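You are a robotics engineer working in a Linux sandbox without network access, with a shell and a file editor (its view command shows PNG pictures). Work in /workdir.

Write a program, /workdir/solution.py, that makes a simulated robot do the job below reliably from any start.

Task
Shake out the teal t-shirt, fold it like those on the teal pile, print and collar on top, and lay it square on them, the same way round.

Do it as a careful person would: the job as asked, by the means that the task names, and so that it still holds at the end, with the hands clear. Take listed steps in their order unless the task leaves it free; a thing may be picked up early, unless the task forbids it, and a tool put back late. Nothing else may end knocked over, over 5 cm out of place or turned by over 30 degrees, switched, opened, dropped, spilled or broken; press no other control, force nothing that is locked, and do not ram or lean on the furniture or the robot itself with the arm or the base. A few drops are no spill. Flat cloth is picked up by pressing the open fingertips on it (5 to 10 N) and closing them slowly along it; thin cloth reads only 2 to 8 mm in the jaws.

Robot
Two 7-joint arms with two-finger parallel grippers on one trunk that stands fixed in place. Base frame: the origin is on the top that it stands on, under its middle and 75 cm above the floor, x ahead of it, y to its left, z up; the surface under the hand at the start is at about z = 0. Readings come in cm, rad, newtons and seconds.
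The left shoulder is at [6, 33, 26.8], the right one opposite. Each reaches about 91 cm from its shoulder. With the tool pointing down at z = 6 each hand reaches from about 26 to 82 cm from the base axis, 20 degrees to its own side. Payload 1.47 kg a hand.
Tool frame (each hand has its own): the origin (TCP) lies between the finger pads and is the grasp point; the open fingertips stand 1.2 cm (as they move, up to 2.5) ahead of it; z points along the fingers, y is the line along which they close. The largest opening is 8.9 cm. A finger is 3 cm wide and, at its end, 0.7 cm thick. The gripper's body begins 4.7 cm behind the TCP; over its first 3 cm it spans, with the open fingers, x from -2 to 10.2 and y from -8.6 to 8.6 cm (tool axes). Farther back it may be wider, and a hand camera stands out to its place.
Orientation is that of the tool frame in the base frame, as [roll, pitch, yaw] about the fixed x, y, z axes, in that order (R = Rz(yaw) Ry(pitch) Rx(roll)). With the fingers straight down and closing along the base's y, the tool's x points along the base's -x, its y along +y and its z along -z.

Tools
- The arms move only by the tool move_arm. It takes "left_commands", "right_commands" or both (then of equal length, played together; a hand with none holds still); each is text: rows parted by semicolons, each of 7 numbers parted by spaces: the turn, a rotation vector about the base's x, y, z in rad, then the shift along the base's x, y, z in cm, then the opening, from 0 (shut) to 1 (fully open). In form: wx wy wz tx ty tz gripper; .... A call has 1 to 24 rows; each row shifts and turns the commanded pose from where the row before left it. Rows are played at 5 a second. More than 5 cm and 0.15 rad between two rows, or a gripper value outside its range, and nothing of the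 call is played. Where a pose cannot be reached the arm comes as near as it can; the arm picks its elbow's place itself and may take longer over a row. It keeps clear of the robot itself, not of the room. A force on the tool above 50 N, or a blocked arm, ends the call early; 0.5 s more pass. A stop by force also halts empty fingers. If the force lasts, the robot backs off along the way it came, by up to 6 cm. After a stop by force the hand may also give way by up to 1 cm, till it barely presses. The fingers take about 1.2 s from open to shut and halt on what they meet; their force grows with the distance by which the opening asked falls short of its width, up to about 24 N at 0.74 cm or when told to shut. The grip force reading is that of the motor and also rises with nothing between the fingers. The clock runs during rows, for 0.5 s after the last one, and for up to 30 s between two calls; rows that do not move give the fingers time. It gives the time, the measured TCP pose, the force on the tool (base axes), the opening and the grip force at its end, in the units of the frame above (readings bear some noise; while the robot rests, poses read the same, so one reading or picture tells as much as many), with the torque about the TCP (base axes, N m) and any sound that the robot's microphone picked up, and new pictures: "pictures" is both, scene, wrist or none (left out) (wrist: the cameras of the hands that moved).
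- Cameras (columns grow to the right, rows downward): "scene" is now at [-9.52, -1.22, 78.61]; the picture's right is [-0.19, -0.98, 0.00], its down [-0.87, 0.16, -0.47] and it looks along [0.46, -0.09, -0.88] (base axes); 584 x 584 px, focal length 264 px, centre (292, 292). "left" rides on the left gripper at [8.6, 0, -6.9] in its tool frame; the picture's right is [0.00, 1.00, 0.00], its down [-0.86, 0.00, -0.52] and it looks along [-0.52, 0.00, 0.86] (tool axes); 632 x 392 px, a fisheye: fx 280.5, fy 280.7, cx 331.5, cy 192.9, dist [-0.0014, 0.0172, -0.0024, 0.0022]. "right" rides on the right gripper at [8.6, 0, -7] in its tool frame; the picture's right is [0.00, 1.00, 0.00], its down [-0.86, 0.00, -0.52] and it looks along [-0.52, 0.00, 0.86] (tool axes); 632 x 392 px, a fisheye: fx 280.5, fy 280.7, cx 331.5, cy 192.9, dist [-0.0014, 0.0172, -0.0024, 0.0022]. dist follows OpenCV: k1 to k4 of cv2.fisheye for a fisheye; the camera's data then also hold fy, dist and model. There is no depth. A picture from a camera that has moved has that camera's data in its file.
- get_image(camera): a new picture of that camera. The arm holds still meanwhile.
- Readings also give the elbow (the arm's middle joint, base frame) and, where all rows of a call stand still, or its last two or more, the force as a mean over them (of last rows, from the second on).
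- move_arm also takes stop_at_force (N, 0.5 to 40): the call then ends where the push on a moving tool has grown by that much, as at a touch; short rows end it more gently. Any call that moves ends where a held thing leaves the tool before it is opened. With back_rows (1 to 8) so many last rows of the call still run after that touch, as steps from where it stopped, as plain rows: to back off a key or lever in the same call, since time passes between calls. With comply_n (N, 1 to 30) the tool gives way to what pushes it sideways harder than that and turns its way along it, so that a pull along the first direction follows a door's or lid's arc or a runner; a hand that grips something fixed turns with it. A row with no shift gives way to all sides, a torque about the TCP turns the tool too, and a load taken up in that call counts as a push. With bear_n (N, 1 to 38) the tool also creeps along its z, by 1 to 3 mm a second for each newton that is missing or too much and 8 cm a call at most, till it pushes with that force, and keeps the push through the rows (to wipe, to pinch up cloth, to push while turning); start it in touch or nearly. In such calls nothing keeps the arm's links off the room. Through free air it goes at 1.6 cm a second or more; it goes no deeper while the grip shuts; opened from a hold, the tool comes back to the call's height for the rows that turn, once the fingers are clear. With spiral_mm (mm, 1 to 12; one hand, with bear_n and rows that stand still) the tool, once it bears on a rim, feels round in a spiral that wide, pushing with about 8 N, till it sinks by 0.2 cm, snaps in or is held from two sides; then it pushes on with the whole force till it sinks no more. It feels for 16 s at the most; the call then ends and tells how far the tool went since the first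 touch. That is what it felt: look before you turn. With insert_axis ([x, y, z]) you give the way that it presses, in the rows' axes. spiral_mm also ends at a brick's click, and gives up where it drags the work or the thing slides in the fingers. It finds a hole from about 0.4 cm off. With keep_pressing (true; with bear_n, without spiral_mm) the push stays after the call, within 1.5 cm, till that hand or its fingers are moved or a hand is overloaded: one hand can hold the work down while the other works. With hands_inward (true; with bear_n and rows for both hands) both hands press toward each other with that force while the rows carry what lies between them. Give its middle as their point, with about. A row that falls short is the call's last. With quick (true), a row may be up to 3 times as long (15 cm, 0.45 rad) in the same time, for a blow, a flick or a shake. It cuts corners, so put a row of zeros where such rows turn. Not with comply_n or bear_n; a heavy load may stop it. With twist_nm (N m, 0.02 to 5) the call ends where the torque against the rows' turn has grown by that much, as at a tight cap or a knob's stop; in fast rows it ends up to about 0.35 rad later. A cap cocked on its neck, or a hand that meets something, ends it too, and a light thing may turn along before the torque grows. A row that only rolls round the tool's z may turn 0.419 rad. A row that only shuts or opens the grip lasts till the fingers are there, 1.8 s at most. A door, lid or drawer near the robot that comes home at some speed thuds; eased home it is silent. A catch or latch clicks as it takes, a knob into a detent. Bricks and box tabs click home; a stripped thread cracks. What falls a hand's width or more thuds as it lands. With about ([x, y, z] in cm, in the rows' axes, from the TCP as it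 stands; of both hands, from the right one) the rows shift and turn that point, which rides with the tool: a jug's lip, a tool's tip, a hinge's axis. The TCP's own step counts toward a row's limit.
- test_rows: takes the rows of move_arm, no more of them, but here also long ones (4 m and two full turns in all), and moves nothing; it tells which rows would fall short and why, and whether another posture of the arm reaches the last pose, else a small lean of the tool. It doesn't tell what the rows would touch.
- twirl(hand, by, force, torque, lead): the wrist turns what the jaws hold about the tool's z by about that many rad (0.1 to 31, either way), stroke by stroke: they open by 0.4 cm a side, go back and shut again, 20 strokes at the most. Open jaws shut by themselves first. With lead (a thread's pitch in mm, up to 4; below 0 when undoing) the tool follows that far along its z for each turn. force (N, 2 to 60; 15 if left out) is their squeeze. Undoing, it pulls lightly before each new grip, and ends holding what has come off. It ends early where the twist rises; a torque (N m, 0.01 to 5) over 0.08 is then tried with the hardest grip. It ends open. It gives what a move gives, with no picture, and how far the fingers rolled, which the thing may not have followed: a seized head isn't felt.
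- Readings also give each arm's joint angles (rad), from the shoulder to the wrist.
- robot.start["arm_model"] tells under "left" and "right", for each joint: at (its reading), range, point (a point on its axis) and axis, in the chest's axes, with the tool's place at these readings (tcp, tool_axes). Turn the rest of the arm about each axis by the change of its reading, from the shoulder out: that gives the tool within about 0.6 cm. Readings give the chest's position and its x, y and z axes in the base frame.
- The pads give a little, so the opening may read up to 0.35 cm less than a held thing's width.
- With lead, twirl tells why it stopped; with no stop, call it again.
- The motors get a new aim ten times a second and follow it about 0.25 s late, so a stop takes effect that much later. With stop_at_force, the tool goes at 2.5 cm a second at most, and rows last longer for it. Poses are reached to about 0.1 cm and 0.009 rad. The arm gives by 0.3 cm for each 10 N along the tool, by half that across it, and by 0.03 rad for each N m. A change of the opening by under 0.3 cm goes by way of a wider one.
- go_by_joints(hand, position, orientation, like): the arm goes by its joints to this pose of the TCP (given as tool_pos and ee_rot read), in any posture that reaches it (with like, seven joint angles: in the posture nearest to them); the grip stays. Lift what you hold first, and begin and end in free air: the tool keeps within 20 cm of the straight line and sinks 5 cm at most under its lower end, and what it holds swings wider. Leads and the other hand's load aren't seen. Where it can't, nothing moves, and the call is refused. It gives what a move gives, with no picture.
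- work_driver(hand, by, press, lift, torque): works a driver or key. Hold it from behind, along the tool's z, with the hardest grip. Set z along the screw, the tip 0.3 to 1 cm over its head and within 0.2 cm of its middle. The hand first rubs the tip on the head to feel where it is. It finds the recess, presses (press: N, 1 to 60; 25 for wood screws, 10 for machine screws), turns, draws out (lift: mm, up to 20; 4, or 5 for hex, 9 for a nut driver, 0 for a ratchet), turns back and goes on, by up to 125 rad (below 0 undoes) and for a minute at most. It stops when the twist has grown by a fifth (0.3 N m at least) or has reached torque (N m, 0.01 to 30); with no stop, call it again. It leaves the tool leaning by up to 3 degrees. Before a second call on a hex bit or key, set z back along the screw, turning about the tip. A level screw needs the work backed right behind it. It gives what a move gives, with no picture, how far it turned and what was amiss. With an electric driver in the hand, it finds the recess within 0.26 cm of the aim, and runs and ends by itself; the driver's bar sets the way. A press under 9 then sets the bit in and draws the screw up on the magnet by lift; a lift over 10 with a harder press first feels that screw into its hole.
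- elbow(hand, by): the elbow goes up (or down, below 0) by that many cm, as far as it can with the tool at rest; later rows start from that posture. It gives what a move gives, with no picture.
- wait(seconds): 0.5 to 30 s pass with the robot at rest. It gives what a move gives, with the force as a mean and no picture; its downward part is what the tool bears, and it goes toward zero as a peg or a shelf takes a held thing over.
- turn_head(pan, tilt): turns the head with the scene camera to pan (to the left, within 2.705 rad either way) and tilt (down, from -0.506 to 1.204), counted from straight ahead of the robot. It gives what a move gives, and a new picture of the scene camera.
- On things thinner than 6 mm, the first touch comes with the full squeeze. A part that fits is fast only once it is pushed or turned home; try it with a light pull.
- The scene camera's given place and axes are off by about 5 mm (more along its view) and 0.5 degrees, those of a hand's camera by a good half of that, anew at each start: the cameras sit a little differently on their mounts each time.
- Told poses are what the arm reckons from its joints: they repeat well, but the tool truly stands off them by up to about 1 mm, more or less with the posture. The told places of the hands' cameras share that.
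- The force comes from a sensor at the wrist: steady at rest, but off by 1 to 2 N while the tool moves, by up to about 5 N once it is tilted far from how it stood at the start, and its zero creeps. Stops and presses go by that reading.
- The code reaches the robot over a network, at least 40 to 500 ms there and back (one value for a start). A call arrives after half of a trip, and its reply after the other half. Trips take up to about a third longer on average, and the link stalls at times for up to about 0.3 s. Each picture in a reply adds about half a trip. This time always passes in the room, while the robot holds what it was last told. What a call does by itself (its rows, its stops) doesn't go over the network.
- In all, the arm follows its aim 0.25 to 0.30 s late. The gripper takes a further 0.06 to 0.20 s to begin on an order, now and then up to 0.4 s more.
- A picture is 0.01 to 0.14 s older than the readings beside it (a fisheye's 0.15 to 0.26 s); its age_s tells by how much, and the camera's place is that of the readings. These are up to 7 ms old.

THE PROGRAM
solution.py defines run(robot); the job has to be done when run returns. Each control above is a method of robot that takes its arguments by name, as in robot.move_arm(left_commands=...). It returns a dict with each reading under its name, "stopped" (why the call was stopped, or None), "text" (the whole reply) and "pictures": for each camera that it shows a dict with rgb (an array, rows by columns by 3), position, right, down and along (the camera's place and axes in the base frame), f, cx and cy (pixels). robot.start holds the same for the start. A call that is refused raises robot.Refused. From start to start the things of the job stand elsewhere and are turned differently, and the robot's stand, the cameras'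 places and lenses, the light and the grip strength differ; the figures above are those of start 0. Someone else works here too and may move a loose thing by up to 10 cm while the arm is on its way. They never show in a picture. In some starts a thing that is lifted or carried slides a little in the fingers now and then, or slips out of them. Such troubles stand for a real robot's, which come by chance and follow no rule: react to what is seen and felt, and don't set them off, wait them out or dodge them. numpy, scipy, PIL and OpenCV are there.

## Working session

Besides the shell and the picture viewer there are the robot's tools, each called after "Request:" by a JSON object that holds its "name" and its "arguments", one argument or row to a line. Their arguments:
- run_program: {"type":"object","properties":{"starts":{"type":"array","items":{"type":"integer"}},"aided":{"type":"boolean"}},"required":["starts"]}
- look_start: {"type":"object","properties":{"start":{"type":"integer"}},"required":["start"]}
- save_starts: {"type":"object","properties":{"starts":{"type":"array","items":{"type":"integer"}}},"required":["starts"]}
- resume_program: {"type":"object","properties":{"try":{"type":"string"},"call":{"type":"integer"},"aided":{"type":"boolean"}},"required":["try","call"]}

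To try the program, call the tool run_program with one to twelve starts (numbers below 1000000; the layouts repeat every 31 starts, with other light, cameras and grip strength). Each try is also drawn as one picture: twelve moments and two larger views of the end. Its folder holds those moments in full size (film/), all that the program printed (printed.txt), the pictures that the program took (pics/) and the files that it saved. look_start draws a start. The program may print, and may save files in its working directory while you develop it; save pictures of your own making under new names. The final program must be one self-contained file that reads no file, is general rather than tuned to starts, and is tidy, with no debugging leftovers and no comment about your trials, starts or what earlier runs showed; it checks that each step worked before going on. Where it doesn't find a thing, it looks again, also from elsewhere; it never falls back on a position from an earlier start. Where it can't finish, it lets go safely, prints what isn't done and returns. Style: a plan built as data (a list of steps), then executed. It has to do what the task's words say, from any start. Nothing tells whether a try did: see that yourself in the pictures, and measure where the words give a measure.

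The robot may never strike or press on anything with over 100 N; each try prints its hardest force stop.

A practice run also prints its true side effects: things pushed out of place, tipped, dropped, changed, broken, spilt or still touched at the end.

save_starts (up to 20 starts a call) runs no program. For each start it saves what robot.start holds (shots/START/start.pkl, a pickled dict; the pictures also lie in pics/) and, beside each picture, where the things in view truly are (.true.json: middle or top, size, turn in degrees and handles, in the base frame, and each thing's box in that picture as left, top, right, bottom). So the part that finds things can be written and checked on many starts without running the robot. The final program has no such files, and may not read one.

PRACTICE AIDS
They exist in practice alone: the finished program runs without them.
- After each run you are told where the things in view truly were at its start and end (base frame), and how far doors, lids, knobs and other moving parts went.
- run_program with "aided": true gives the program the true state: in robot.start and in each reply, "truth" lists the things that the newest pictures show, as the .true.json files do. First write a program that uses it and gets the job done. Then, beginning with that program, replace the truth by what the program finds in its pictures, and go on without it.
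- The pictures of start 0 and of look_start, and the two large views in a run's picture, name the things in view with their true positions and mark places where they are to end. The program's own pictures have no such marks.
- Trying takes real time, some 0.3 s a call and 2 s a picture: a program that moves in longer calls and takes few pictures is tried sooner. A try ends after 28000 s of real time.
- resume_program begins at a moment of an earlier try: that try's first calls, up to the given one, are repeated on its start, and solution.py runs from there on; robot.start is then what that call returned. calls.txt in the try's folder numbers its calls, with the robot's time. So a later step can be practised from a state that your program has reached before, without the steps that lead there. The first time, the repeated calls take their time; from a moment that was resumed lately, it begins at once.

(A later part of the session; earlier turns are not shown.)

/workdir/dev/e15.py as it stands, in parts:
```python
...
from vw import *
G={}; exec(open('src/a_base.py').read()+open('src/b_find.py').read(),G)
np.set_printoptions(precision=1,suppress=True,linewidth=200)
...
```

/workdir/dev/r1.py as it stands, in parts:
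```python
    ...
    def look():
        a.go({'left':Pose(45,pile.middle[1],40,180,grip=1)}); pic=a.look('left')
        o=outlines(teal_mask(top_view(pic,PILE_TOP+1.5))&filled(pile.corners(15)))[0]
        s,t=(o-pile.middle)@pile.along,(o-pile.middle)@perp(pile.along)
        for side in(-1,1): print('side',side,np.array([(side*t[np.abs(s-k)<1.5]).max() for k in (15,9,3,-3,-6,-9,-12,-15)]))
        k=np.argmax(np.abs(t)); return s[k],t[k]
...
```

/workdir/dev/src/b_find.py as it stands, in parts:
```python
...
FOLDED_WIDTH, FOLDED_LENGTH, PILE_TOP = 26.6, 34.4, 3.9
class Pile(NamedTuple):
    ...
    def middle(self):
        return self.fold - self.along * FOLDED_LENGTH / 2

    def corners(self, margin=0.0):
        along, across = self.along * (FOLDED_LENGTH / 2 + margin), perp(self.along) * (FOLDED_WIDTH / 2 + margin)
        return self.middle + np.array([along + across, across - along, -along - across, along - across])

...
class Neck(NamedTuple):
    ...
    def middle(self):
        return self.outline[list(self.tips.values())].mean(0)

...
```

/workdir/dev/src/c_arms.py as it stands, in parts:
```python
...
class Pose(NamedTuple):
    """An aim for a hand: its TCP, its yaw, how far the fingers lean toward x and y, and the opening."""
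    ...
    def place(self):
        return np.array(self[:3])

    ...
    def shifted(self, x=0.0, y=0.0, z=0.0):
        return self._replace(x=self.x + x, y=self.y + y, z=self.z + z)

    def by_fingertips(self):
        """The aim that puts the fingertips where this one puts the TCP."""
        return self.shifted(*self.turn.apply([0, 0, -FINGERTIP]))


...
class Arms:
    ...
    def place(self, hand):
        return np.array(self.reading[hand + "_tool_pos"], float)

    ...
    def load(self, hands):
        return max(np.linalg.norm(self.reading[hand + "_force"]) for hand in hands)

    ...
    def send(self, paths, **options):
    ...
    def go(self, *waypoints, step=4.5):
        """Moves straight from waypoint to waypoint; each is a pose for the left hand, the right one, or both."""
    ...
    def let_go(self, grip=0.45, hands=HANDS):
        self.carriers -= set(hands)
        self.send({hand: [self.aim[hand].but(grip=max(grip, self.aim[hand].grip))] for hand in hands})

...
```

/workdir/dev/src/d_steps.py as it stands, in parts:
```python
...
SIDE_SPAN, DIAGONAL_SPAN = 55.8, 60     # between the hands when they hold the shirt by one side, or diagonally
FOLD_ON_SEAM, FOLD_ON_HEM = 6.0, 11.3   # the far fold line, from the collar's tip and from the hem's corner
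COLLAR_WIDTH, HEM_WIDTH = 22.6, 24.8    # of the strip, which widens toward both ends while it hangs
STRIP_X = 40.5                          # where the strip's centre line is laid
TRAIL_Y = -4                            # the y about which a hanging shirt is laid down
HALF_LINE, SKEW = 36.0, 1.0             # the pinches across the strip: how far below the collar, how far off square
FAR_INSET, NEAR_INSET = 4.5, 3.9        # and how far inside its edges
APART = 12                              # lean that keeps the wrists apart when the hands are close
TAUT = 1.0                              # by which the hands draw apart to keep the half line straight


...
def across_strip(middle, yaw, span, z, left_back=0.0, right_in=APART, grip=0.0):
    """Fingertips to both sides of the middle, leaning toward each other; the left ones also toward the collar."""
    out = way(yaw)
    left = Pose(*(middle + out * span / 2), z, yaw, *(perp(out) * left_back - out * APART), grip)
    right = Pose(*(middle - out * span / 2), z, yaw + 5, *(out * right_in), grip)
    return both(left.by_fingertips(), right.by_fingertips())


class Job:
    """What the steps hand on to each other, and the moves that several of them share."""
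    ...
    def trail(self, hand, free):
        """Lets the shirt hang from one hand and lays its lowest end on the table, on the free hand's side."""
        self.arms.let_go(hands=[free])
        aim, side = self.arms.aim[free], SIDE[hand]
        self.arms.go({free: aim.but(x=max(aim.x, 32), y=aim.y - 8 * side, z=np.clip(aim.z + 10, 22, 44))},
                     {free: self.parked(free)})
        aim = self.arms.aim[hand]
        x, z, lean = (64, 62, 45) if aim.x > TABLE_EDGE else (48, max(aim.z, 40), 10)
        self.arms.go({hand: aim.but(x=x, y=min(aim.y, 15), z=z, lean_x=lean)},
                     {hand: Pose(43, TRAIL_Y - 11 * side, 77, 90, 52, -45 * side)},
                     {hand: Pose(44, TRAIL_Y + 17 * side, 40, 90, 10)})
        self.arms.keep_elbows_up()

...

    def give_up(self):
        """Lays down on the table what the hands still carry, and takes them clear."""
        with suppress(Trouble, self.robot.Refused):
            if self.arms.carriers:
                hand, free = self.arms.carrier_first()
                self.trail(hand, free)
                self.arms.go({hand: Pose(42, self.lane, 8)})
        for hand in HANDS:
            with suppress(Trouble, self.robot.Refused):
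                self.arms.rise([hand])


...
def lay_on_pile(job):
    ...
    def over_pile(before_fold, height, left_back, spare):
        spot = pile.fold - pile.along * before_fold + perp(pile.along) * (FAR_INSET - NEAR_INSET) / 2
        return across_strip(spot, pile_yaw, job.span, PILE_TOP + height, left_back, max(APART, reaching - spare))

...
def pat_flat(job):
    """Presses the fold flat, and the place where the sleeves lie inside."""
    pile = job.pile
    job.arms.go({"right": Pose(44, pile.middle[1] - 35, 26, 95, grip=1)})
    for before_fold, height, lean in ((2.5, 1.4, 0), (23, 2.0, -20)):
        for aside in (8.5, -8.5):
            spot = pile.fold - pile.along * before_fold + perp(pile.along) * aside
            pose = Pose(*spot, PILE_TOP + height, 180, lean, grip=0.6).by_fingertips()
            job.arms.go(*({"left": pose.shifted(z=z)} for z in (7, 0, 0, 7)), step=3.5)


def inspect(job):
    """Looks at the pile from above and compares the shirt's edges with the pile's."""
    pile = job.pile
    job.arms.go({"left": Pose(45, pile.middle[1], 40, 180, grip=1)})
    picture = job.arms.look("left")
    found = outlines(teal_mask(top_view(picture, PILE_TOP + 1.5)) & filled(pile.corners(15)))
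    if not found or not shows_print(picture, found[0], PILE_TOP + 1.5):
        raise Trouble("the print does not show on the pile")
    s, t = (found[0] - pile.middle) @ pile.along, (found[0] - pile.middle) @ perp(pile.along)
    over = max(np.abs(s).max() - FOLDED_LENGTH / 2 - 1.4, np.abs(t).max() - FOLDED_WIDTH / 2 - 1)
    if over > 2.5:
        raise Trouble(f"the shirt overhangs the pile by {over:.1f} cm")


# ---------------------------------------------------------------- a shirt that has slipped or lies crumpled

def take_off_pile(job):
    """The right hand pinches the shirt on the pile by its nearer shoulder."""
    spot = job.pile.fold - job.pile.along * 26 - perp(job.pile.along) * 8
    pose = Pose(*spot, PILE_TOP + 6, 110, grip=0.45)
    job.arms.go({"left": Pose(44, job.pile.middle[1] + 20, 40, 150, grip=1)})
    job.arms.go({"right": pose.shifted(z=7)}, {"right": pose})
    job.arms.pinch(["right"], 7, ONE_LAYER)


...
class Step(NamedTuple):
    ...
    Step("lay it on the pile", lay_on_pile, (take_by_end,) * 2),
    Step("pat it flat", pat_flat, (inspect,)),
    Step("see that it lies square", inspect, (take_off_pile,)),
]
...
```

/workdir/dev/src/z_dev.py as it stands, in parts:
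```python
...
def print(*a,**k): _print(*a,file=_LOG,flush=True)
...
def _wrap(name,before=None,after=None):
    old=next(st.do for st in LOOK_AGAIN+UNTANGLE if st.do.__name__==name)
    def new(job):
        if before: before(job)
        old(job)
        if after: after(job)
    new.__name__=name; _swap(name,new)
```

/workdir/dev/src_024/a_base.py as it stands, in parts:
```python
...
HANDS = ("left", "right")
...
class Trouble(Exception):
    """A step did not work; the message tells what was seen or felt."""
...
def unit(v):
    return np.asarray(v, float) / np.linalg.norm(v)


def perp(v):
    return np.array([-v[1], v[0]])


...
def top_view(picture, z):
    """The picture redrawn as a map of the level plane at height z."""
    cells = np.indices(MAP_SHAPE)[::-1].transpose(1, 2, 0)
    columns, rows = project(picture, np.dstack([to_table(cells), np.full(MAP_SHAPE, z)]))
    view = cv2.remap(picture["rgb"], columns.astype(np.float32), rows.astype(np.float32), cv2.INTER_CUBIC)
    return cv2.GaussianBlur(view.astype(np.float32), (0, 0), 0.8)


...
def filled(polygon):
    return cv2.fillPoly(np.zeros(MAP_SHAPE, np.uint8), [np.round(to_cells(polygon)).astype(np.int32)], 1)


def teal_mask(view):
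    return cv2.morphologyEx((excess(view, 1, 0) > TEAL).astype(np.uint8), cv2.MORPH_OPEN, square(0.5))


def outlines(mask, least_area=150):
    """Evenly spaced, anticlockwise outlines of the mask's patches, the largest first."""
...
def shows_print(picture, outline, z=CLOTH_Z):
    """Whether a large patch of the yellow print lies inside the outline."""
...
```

View /workdir/view/v.jpg

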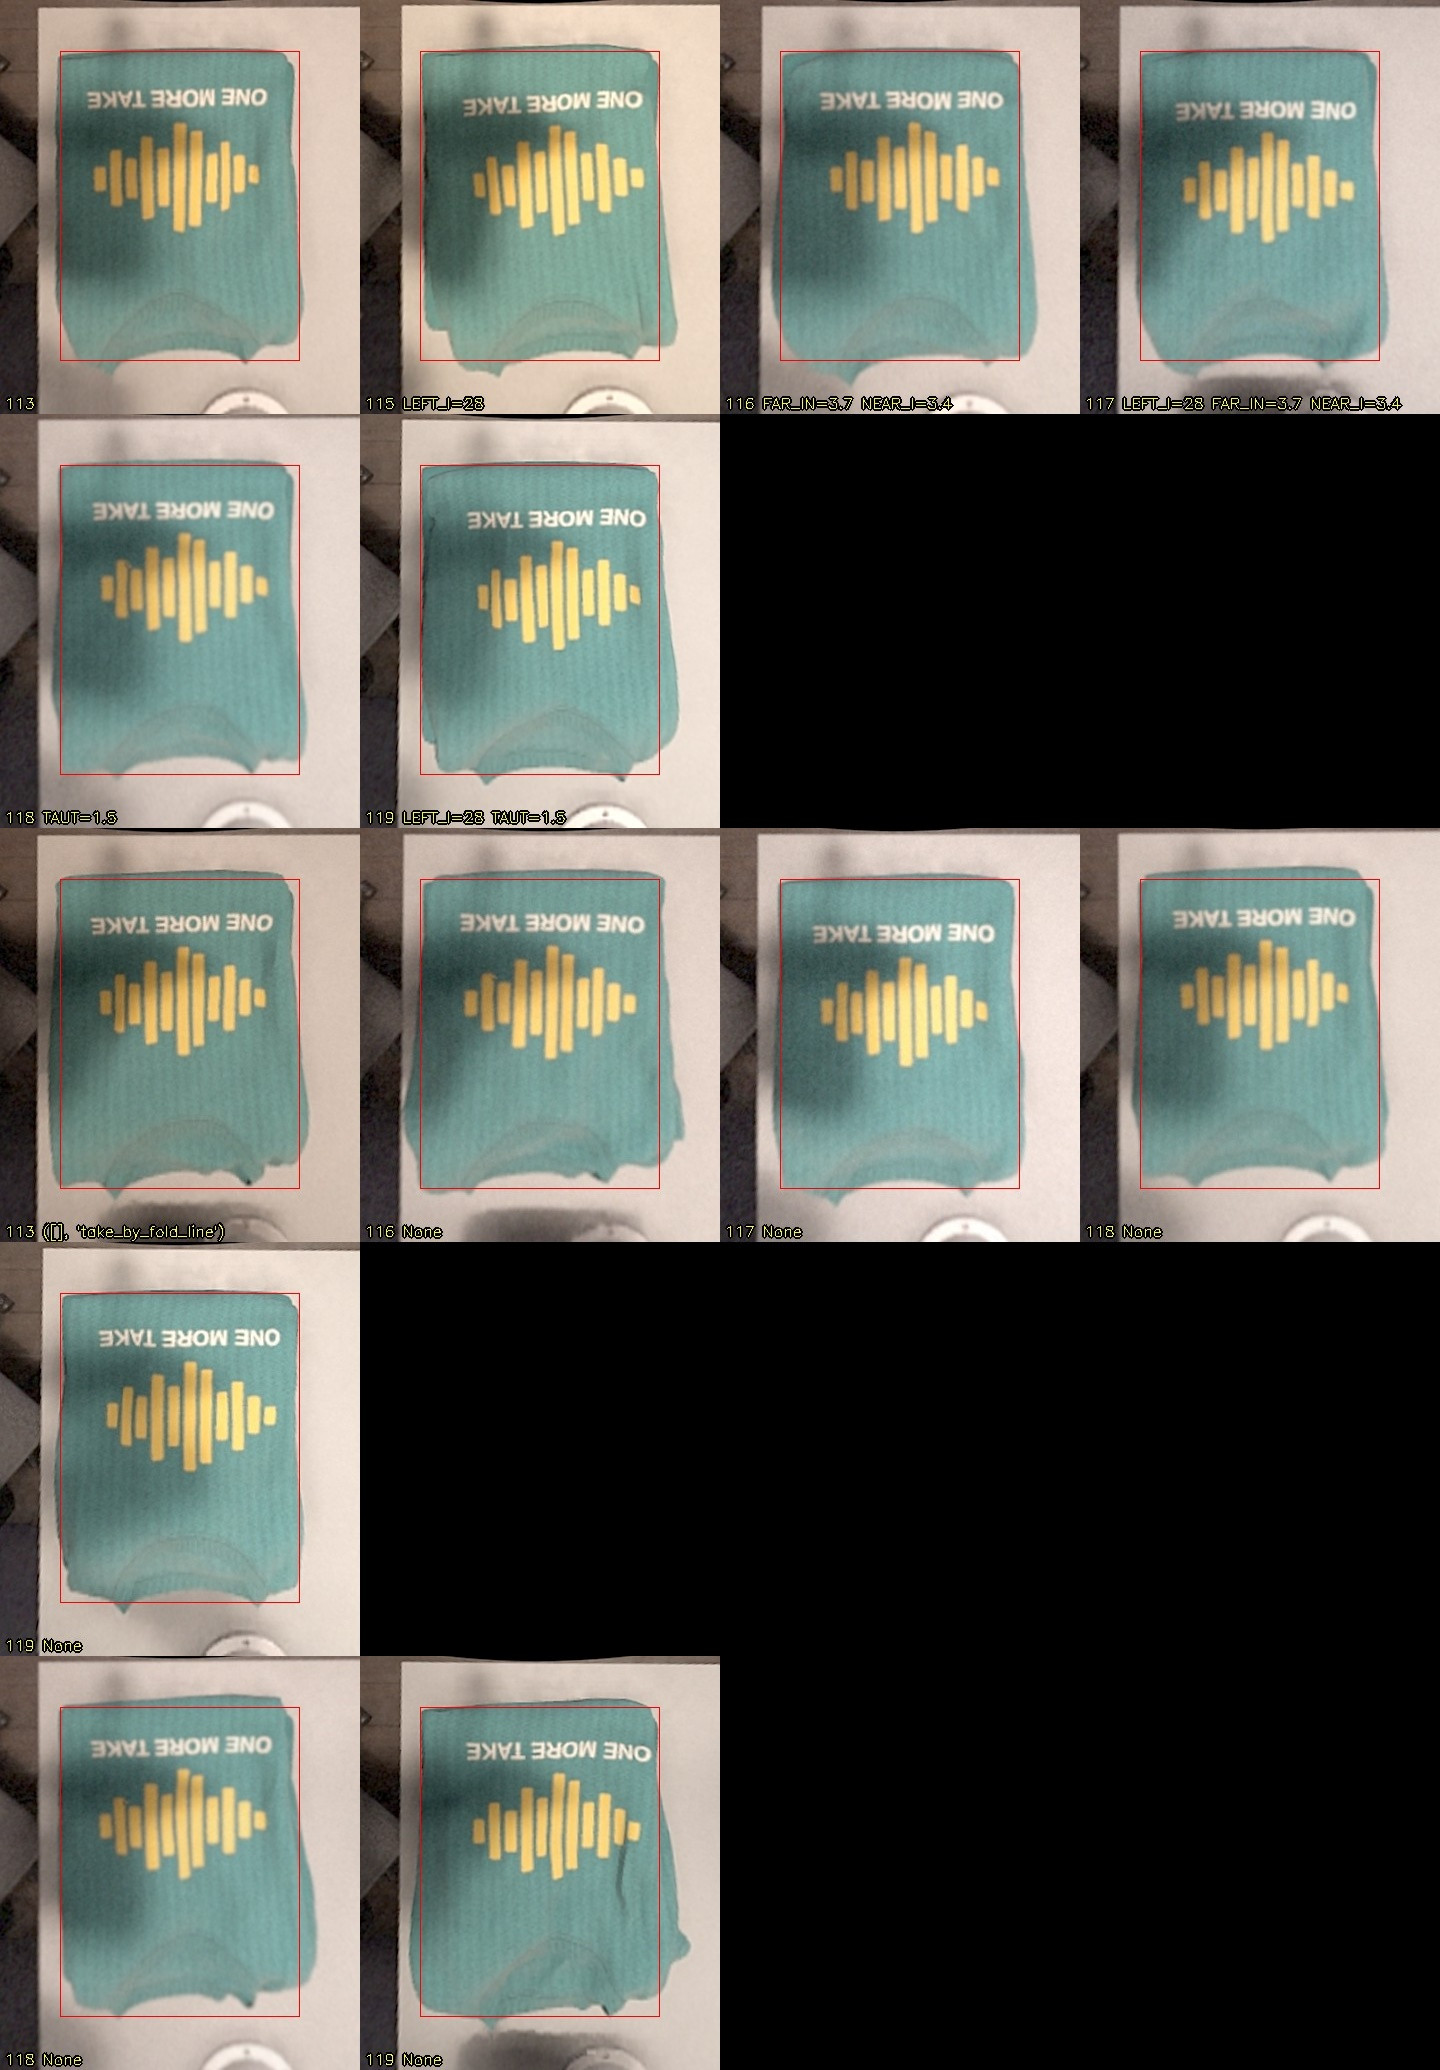

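```bash
cd /workdir/dev; cp -r src src_025; python3 - <<'P'
f='src/d_steps.py'; s=open(f).read()
def rep(a,b):
    global s
    assert s.count(a)==1,(a,s.count(a)); s=s.replace(a,b)
rep("6.0, 11.3 ","6.0, 11.8 ")
rep("22.6, 24.8 ","22.6, 24.3 ")
rep("36.0, 1.0 ","36.0, 0.5 ")
rep("TAUT = 1.0                              # by which the hands draw apart to keep the half line straight\n",
"TAUT = 1.0                              # by which the hands draw apart to keep the half line straight\n"
"SHIRT_TOP = PILE_TOP + 1.5              # height at which the edge of the shirt on the pile is seen\n")
rep("""        spot = pile.fold - pile.along * before_fold + perp(pile.along) * (FAR_INSET - NEAR_INSET) / 2
        return across_strip(spot, pile_yaw,""","""        spot = pile.spot(before_fold, aside=0.5 + before_fold / 100)
        return across_strip(spot, pile_yaw,""")
rep("""            spot = pile.fold - pile.along * before_fold + perp(pile.along) * aside
            pose = Pose(*spot, PILE_TOP + height, 180, lean, grip=0.6).by_fingertips()
""","""            pose = Pose(*pile.spot(before_fold, aside), PILE_TOP + height, 180, lean, grip=0.6).by_fingertips()
""")
rep("""    spot = job.pile.fold - job.pile.along * 26 - perp(job.pile.along) * 8
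    pose = Pose(*spot, PILE_TOP + 6, 110, grip=0.45)
""","""    pose = Pose(*job.pile.spot(26, -8), PILE_TOP + 6, 110, grip=0.45)
""")
a=s.index("def inspect(job):"); b=s.index("# ---------------------------------------------------------------- a shirt that has slipped")
s=s[:a]+'''def tuck_in(job):
    """Scoops a side that sticks out back over the pile, with the shut fingers."""
    def fingertips(out, z):
        return {"left": Pose(*job.pile.spot(before_fold, side * out), z, 180, -25).by_fingertips()}

    half = FOLDED_WIDTH / 2
    for _ in range(2):
        s, t = job.edge_on_pile()
        worst = np.argmax(np.abs(t))
        before_fold, side, reach = FOLDED_LENGTH / 2 - np.clip(s[worst], -13, 13), np.sign(t[worst]), abs(t[worst])
        if not half + 1.6 < reach < half + 6:
            return
        job.arms.go(fingertips(reach + 2.5, 14), fingertips(reach + 2.5, 2.3))
        job.arms.go(fingertips(half + 2.6, 3.2), fingertips(half + 1.5, PILE_TOP + 0.4),
                    *[fingertips(half - 0.5, PILE_TOP + 0.7)] * 2, step=1)
        job.arms.go(fingertips(half + 1.7, PILE_TOP + 1), fingertips(half + 2.7, 14))


def inspect(job):
    s, t = job.edge_on_pile()
    over = max(np.abs(s).max() - FOLDED_LENGTH / 2 - 1.4, np.abs(t).max() - FOLDED_WIDTH / 2 - 1)
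    if over > 2.5:
        raise Trouble(f"the shirt overhangs the pile by {over:.1f} cm")


'''+s[b:]
rep('''    def give_up(self):''','''    def edge_on_pile(self):
        """The shirt's outline as seen from above the pile: how far along and across it from its middle."""
        pile = self.pile
        self.arms.go({"left": Pose(45, pile.middle[1], 40, 180, grip=1)})
        picture = self.arms.look("left")
        found = outlines(teal_mask(top_view(picture, SHIRT_TOP)) & filled(pile.corners(15)))
        if not found or not shows_print(picture, found[0], SHIRT_TOP):
            raise Trouble("the print does not show on the pile")
        return (found[0] - pile.middle) @ pile.along, (found[0] - pile.middle) @ perp(pile.along)

    def give_up(self):''')
rep('''    Step("pat it flat", pat_flat, (inspect,)),
''','''    Step("pat it flat", pat_flat, (tuck_in,)),
    Step("tuck in what sticks out", tuck_in, (inspect,)),
''')
rep('''        self.arms.let_go(hands=[free])
        aim, side''','''        if free in self.arms.carriers and self.arms.load(HANDS) > 8:
            slack = 10 * unit(self.arms.place(hand) - self.arms.place(free))
            self.arms.send({free: [self.arms.aim[free].shifted(*slack)]})
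        self.arms.let_go(0.7, [free])
        aim, side''')
open(f,'w').write(s)
f='src/b_find.py'; s=open(f).read()
rep('''    def corners(self, margin=0.0):''','''    def spot(self, before_fold, aside):
        return self.fold - self.along * before_fold + perp(self.along) * aside

    def corners(self, margin=0.0):''')
open(f,'w').write(s)
P
cat > v10.py <<'P'
def _variant(S,proxy):
    def hook(tag,name,kw):
        if tag in ('take_off_pile',): raise _Enough
    proxy.hook=hook
    old=Job.edge_on_pile
    def edge(job):
        s,t=old(job); k=np.argmax(np.abs(t)); print('edge L %.1f R %.1f at s %.1f; s %.1f %.1f'%(t.max(),-t.min(),s[k],s.min(),s.max())); return s,t
    Job.edge_on_pile=edge
    def side(job):
        a=job.arms; y=job.pile.middle[1]
        for s in (-1,1):
            a.go({'left':Pose(42,y+s*14,30,180,grip=1)}); a.look('left')
    _wrap('inspect',before=side)
P
./mk2.sh v10.py; cd /tmp; python3 /workdir/dev/fake3.py 118 0; tail -22 /tmp/log.txt | cut -c1-170; cat /workdir/dev/fake3.py | head -60
```

```text
   !! right short 0.0 q7 2.76 q4 1.32
   !! right short 0.0 q7 2.75 q4 1.49
#43 [81.8/1] pat_flat : l[31.6 50.2 15.2] w5.32 F[0. 0. 0.] e[ 6 33 57] q7 -0.4 r[44.   6.7 26. ] w8.87 F[0. 0. 0.] e[ 15 -24  54] q7 2.3 
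#44 [84.6/1] pat_flat : l[31.8 33.2 15.2] w5.32 F[0. 0. 0.] e[ 1 33 56] q7 -0.0 r[44.   6.7 26. ] w8.87 F[0. 0. 0.] e[ 15 -24  54] q7 2.3 
#45 [86.8/1] tuck_in : l[45.  41.7 40. ] w8.87 F[0. 0. 0.] e[ 4 33 57] q7 -0.2 r[44.   6.7 26. ] w8.87 F[0. 0. 0.] e[ 15 -24  54] q7 2.3 
#46 tuck_in look left
edge L 10.3 R 18.3 at s 1.2; s -15.0 4.5
#47 [89.8/2] tuck_in : l[39.1 20.9  4.6] w0.70 F[0. 0. 0.] e[18 30 54] q7 0.2 r[44.   6.7 26. ] w8.87 F[0. 0. 0.] e[ 15 -24  54] q7 2.3 
#48 [93.0/2] tuck_in : l[39.  28.9  6.9] w0.70 F[0. 0. 0.] e[16 32 55] q7 0.1 r[44.   6.7 26. ] w8.87 F[0. 0. 0.] e[ 15 -24  54] q7 2.3 
#49 [94.6/2] tuck_in : l[39.1 25.7 16.3] w0.70 F[0. 0. 0.] e[11 32 56] q7 0.1 r[44.   6.7 26. ] w8.87 F[0. 0. 0.] e[ 15 -24  54] q7 2.3 
#50 [96.8/2] tuck_in : l[45.  41.7 40. ] w8.87 F[0. 0. 0.] e[ 4 33 57] q7 -0.2 r[44.   6.7 26. ] w8.87 F[0. 0. 0.] e[ 15 -24  54] q7 2.3 
#51 tuck_in look left
edge L 10.3 R 18.3 at s 1.2; s -15.0 4.5
#52 [99.8/2] tuck_in : l[39.1 20.9  4.6] w0.70 F[0. 0. 0.] e[18 30 54] q7 0.2 r[44.   6.7 26. ] w8.87 F[0. 0. 0.] e[ 15 -24  54] q7 2.3 
#53 [103.0/2] tuck_in : l[39.  28.9  6.9] w0.70 F[0. 0. 0.] e[16 32 55] q7 0.1 r[44.   6.7 26. ] w8.87 F[0. 0. 0.] e[ 15 -24  54] q7 2.3 
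#54 [104.6/2] tuck_in : l[39.1 25.7 16.3] w0.70 F[0. 0. 0.] e[11 32 56] q7 0.1 r[44.   6.7 26. ] w8.87 F[0. 0. 0.] e[ 15 -24  54] q7 2.3 
#55 [106.2/2] ? : l[42.  27.7 30. ] w8.87 F[0. 0. 0.] e[ 0 34 56] q7 0.1 r[44.   6.7 26. ] w8.87 F[0. 0. 0.] e[ 15 -24  54] q7 2.3 
#56 ? look left
#57 [108.4/2] ? : l[42.  55.7 30. ] w8.87 F[0. 0. 0.] e[ 6 33 57] q7 -0.6 r[44.   6.7 26. ] w8.87 F[0. 0. 0.] e[ 15 -24  54] q7 2.3 
#58 ? look left
#59 [110.0/2] inspect : l[45.  41.7 40. ] w8.87 F[0. 0. 0.] e[ 4 32 57] q7 -0.2 r[44.   6.7 26. ] w8.87 F[0. 0. 0.] e[ 15 -24  54] q7 2.3 
#60 inspect look left
edge L 13.5 R 13.0 at s -7.9; s -17.6 17.3
The shirt lies folded on the pile.
"""dry run: pictures of run 013, synthetic outlines in the recovery"""
import sys,glob; sys.path.insert(0,'/workdir/dev')
from fake import *; from vw import load
n=int(sys.argv[1]); src=int(sys.argv[2]) if len(sys.argv)>2 else 0
class F2(Fake):
    def __init__(s):
        super().__init__(n); s.P={c:[load(f) for f in sorted(glob.glob(f'/workdir/runs/013_start{src}/pics/*_{c}.png'))] for c in('left','right','scene')}
    def reply(s):
        r=super().reply()
        for h in s.q: r[h+'_width']=max(s.w[h],.7)
        return r
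    def get_image(s,camera):
        fr=sys._getframe(); names=[]
        while fr: names.append(fr.f_code.co_name); fr=fr.f_back
        k={'take_by_side':1,'take_by_fold_line':3,'take_by_half_line':5,'inspect':7}
        k=next((k[x] for x in names if x in k),1)+('take' in names); s.names=names
        r=s.reply(); r['pictures']={camera:s.P[camera][min(k,len(s.P[camera])-1)]}; return r
    def elbow(s,hand,by): return s.reply()
G={}; exec(compile(open('/workdir/solution.py').read(),'solution.py','exec'),G)
F=F2(); so=G['shirt_outline']; cnt=[0]
def shirt_outline(p,pile):
    lane=pile.middle[1]-50.8
    if 'take_by_shoulder' in F.names: P=[(19,lane+33),(23,lane-33),(47,lane-22),(58,lane+3),(45,lane+10)]
    elif 'take_end' in F.names: P=[(44,9),(36,-4),(44,-17),(52,-4)]
    else: return so(p,pile)
    return G['outlines'](G['filled'](np.array(P,float)),10)[0]
G['shirt_outline']=shirt_outline
G['run'](F)
```

Request:
{"name": "run_program", "arguments": {
  "starts": [212,213,214,215,216,217,218,219,220,221,222,223]
}}

```text
start 212: the program ran to its end; ended at 145 s after 62 calls; force stops 0; side effects: none; picture: runs/028_start212/film.png
truly, at the start (base frame, cm): teal t-shirt middle [27.8, -2.5, 2.1], its own corners (two of the hem, then the upper outer ends) [[20.3, 0.9, 0.2], [32.4, 20.6, 0.2], [48.4, -15.3, 1.8], [11.9, 6.3, 0.3]], the middle of its top edge [24.3, -23.9, 0.2], 40% lying open; folded teal t-shirt middle [36.7, 41.4, 2.9], turned 91.0 degrees; folded teal t-shirt middle [34.9, 40.9, 0.9], turned 89.0 degrees
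truly, at the end (base frame, cm): teal t-shirt middle [38.0, 42.1, 5.3], its own corners (two of the hem, then the upper outer ends) [[25.3, 34.3, 4.2], [23.7, 48.9, 4.5], [28.9, 40.0, 4.6], [28.8, 47.7, 5.8]], the middle of its top edge [20.0, 41.4, 4.1], 28% lying open; folded teal t-shirt middle [36.7, 41.3, 2.9], turned 91.0 degrees; folded teal t-shirt middle [35.0, 40.7, 0.9], turned 89.0 degrees

start 213: the program ran to its end; ended at 114 s after 53 calls; force stops 0; side effects: none; picture: runs/028_start213/film.png
truly, at the start (base frame, cm): teal t-shirt middle [28.0, -4.4, 2.1], its own corners (two of the hem, then the upper outer ends) [[20.2, -1.7, 0.2], [30.3, 19.0, 0.2], [49.8, -15.1, 1.8], [11.3, 2.8, 0.3]], the middle of its top edge [26.5, -26.0, 0.2], 40% lying open; folded teal t-shirt middle [36.7, 41.4, 2.9], turned 91.0 degrees; folded teal t-shirt middle [34.9, 40.9, 0.9], turned 89.0 degrees; circuit card middle [26.9, -51.5, 4.0], turned 90.0 degrees
truly, at the end (base frame, cm): teal t-shirt middle [38.8, 42.3, 5.3], its own corners (two of the hem, then the upper outer ends) [[24.1, 37.0, 4.1], [25.7, 48.3, 4.7], [31.4, 42.7, 4.4], [28.9, 47.6, 6.7]], the middle of its top edge [20.5, 41.4, 4.1], 27% lying open; folded teal t-shirt middle [36.7, 41.4, 2.9], turned 91.0 degrees; folded teal t-shirt middle [34.9, 40.9, 0.9], turned 89.0 degrees

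start 214: the program ran to its end; ended at 114 s after 54 calls; force stops 0; side effects: none; picture: runs/028_start214/film.png
truly, at the start (base frame, cm): teal t-shirt middle [28.3, -4.1, 2.1], its own corners (two of the hem, then the upper outer ends) [[21.6, 0.7, 0.2], [37.4, 17.6, 0.2], [45.9, -20.8, 1.8], [14.4, 7.6, 0.3]], the middle of its top edge [20.6, -24.4, 0.2], 40% lying open; folded teal t-shirt middle [36.6, 41.4, 2.9], turned 91.0 degrees; folded teal t-shirt middle [34.9, 40.9, 0.9], turned 89.0 degrees
truly, at the end (base frame, cm): teal t-shirt middle [38.1, 41.9, 5.4], its own corners (two of the hem, then the upper outer ends) [[25.6, 35.4, 4.4], [25.6, 50.2, 4.8], [32.2, 46.0, 5.0], [27.3, 48.1, 6.6]], the middle of its top edge [19.7, 41.2, 4.1], 28% lying open; folded teal t-shirt middle [36.7, 41.4, 2.9], turned 91.0 degrees; folded teal t-shirt middle [34.9, 40.9, 0.9], turned 89.0 degrees

start 215: the program ran to its end; ended at 110 s after 53 calls; force stops 0; side effects: none; picture: runs/028_start215/film.png
truly, at the start (base frame, cm): teal t-shirt middle [32.6, 0.4, 2.1], its own corners (two of the hem, then the upper outer ends) [[25.0, 3.8, 0.2], [37.0, 23.5, 0.2], [53.3, -12.2, 1.8], [16.6, 9.1, 0.3]], the middle of its top edge [29.2, -21.0, 0.2], 40% lying open; folded teal t-shirt middle [36.7, 41.4, 2.9], turned 91.0 degrees; folded teal t-shirt middle [34.9, 40.9, 0.9], turned 89.0 degrees
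truly, at the end (base frame, cm): teal t-shirt middle [37.9, 42.2, 5.3], its own corners (two of the hem, then the upper outer ends) [[24.7, 36.2, 4.9], [23.2, 46.0, 4.5], [29.7, 36.8, 5.8], [29.6, 48.9, 5.5]], the middle of its top edge [20.0, 41.4, 4.1], 27% lying open; folded teal t-shirt middle [36.7, 41.4, 2.9], turned 91.0 degrees; folded teal t-shirt middle [34.9, 40.9, 0.9], turned 89.0 degrees

start 216: the program ran to its end; ended at 131 s after 61 calls; force stops 0; side effects: none; picture: runs/028_start216/film.png
truly, at the start (base frame, cm): teal t-shirt middle [28.8, -2.0, 2.1], its own corners (two of the hem, then the upper outer ends) [[21.2, 1.2, 0.2], [32.8, 21.1, 0.2], [49.6, -14.4, 1.8], [12.7, 6.4, 0.3]], the middle of its top edge [25.7, -23.5, 0.2], 40% lying open; folded teal t-shirt middle [36.7, 41.4, 2.9], turned 91.0 degrees; folded teal t-shirt middle [34.9, 40.9, 0.9], turned 89.0 degrees
truly, at the end (base frame, cm): teal t-shirt middle [37.5, 42.6, 5.4], its own corners (two of the hem, then the upper outer ends) [[23.9, 33.6, 4.1], [25.8, 48.2, 4.3], [29.7, 42.3, 4.5], [27.2, 47.2, 6.5]], the middle of its top edge [18.9, 41.4, 4.1], 28% lying open; folded teal t-shirt middle [36.7, 41.4, 2.9], turned 91.0 degrees; folded teal t-shirt middle [34.9, 40.9, 0.9], turned 89.0 degrees

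start 217: the program ran to its end; ended at 133 s after 53 calls; force stops 0; side effects: none; picture: runs/028_start217/film.png
truly, at the start (base frame, cm): teal t-shirt middle [28.2, -5.0, 2.1], its own corners (two of the hem, then the upper outer ends) [[20.6, -2.0, 0.2], [31.6, 18.3, 0.2], [49.4, -16.7, 1.8], [11.9, 2.9, 0.3]], the middle of its top edge [25.8, -26.5, 0.2], 40% lying open; folded teal t-shirt middle [36.7, 41.4, 2.9], turned 91.0 degrees; folded teal t-shirt middle [34.9, 40.9, 0.9], turned 89.0 degrees
truly, at the end (base frame, cm): teal t-shirt middle [38.5, 42.2, 5.2], its own corners (two of the hem, then the upper outer ends) [[23.7, 36.6, 4.2], [24.1, 49.5, 5.8], [30.2, 40.4, 4.8], [29.7, 48.8, 6.5]], the middle of its top edge [20.2, 41.1, 4.1], 27% lying open; folded teal t-shirt middle [36.7, 41.4, 2.9], turned 91.0 degrees; folded teal t-shirt middle [34.9, 40.9, 0.9], turned 89.0 degrees

start 218: the program ran to its end; ended at 115 s after 54 calls; force stops 0; side effects: none; picture: runs/028_start218/film.png
truly, at the start (base frame, cm): teal t-shirt middle [29.8, -4.7, 2.1], its own corners (two of the hem, then the upper outer ends) [[22.7, -0.7, 0.2], [36.4, 17.8, 0.2], [49.2, -19.3, 1.8], [14.8, 5.4, 0.3]], the middle of its top edge [24.4, -25.7, 0.2], 40% lying open; folded teal t-shirt middle [36.7, 41.4, 2.9], turned 91.0 degrees; folded teal t-shirt middle [34.9, 40.9, 0.9], turned 89.0 degrees
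truly, at the end (base frame, cm): teal t-shirt middle [38.4, 41.9, 5.3], its own corners (two of the hem, then the upper outer ends) [[25.2, 37.2, 4.6], [23.7, 48.2, 4.3], [30.8, 45.0, 4.9], [28.8, 48.2, 6.4]], the middle of its top edge [19.9, 39.6, 4.1], 27% lying open; folded teal t-shirt middle [36.7, 41.4, 2.9], turned 91.0 degrees; folded teal t-shirt middle [34.9, 40.9, 0.9], turned 89.0 degrees

start 219: the program ran to its end; ended at 128 s after 62 calls; force stops 0; side effects: none; picture: runs/028_start219/film.png
truly, at the start (base frame, cm): teal t-shirt middle [31.5, -2.5, 2.1], its own corners (two of the hem, then the upper outer ends) [[23.8, 0.3, 0.2], [34.3, 20.8, 0.2], [53.0, -13.8, 1.8], [15.0, 5.0, 0.3]], the middle of its top edge [29.6, -24.1, 0.2], 40% lying open; folded teal t-shirt middle [36.6, 41.4, 2.9], turned 91.0 degrees; folded teal t-shirt middle [34.9, 40.9, 0.9], turned 89.0 degrees
truly, at the end (base frame, cm): teal t-shirt middle [38.1, 42.3, 5.2], its own corners (two of the hem, then the upper outer ends) [[25.3, 38.6, 5.1], [23.5, 47.5, 4.5], [29.0, 41.9, 4.9], [26.7, 41.7, 5.1]], the middle of its top edge [20.6, 42.0, 4.1], 28% lying open; folded teal t-shirt middle [36.7, 41.4, 2.9], turned 91.0 degrees; folded teal t-shirt middle [34.9, 40.9, 0.9], turned 89.0 degrees

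start 220: the program ran to its end; ended at 110 s after 53 calls; force stops 0; side effects: none; picture: runs/028_start220/film.png
truly, at the start (base frame, cm): teal t-shirt middle [31.1, -9.8, 2.1], its own corners (two of the hem, then the upper outer ends) [[24.2, -5.3, 0.2], [39.1, 12.3, 0.2], [49.5, -25.6, 1.8], [16.7, 1.2, 0.3]], the middle of its top edge [24.4, -30.4, 0.2], 40% lying open; folded teal t-shirt middle [36.7, 36.4, 2.9], turned 91.0 degrees; folded teal t-shirt middle [34.9, 35.9, 0.9], turned 89.0 degrees
truly, at the end (base frame, cm): teal t-shirt middle [38.2, 37.1, 5.5], its own corners (two of the hem, then the upper outer ends) [[25.2, 27.0, 4.9], [24.2, 39.4, 4.9], [30.5, 35.8, 4.4], [29.1, 43.6, 6.5]], the middle of its top edge [21.5, 36.6, 4.1], 26% lying open; folded teal t-shirt middle [36.7, 36.4, 2.9], turned 91.0 degrees; folded teal t-shirt middle [34.9, 35.9, 0.9], turned 89.0 degrees

start 221: the program ran to its end; ended at 130 s after 61 calls; force stops 0; side effects: none; picture: runs/028_start221/film.png
truly, at the start (base frame, cm): teal t-shirt middle [32.4, -14.6, 2.1], its own corners (two of the hem, then the upper outer ends) [[24.9, -11.2, 0.2], [37.0, 8.5, 0.2], [53.0, -27.4, 1.8], [16.5, -5.8, 0.3]], the middle of its top edge [28.9, -36.0, 0.2], 40% lying open; folded teal t-shirt middle [36.7, 31.4, 2.9], turned 91.0 degrees; folded teal t-shirt middle [34.9, 30.9, 0.9], turned 89.0 degrees; circuit card middle [26.9, -61.5, 4.0], turned 90.0 degrees
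truly, at the end (base frame, cm): teal t-shirt middle [39.1, 31.5, 5.2], its own corners (two of the hem, then the upper outer ends) [[23.9, 23.8, 4.3], [24.2, 36.7, 5.3], [31.9, 33.9, 4.7], [30.7, 37.1, 6.6]], the middle of its top edge [21.8, 29.9, 4.1], 27% lying open; folded teal t-shirt middle [36.7, 31.4, 2.9], turned 91.0 degrees; folded teal t-shirt middle [34.9, 30.9, 0.9], turned 89.0 degrees

start 222: the program ran to its end; ended at 57 s after 42 calls; force stops 0; side effects: none; picture: runs/028_start222/film.png
truly, at the start (base frame, cm): teal t-shirt middle [30.2, -4.7, 2.1], its own corners (two of the hem, then the upper outer ends) [[22.3, -2.3, 0.2], [31.7, 18.8, 0.2], [52.3, -14.6, 1.8], [13.3, 1.9, 0.3]], the middle of its top edge [29.6, -26.3, 0.2], 40% lying open; folded teal t-shirt middle [36.7, 41.4, 2.9], turned 91.0 degrees; folded teal t-shirt middle [34.9, 40.9, 0.9], turned 89.0 degrees; circuit card middle [26.9, -51.5, 4.0], turned 90.0 degrees; microphone capsule middle [19.8, -51.5, 3.4], turned 90.0 degrees
truly, at the end (base frame, cm): teal t-shirt middle [30.2, -4.7, 2.1], its own corners (two of the hem, then the upper outer ends) [[22.3, -2.3, 0.2], [31.7, 18.8, 0.2], [52.3, -14.6, 1.8], [13.3, 1.9, 0.3]], the middle of its top edge [29.6, -26.3, 0.2], 40% lying open; folded teal t-shirt middle [36.7, 41.4, 2.9], turned 91.0 degrees; folded teal t-shirt middle [34.9, 40.9, 0.9], turned 89.0 degrees

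start 223: the program ran to its end; ended at 127 s after 58 calls; force stops 0; side effects: none; picture: runs/028_start223/film.png
truly, at the start (base frame, cm): teal t-shirt middle [29.4, -3.2, 2.1], its own corners (two of the hem, then the upper outer ends) [[21.6, -0.4, 0.2], [32.0, 20.2, 0.2], [50.9, -14.2, 1.8], [12.8, 4.3, 0.3]], the middle of its top edge [27.7, -24.8, 0.2], 40% lying open; folded teal t-shirt middle [36.7, 41.4, 2.9], turned 91.0 degrees; folded teal t-shirt middle [34.9, 40.9, 0.9], turned 89.0 degrees
truly, at the end (base frame, cm): teal t-shirt middle [38.0, 41.7, 5.3], its own corners (two of the hem, then the upper outer ends) [[23.0, 33.6, 4.1], [23.7, 46.5, 5.5], [30.1, 41.7, 4.6], [29.1, 48.4, 7.2]], the middle of its top edge [21.1, 38.9, 4.1], 27% lying open; folded teal t-shirt middle [36.7, 41.6, 2.9], turned 91.0 degrees; folded teal t-shirt middle [35.0, 41.2, 0.9], turned 88.0 degrees
```

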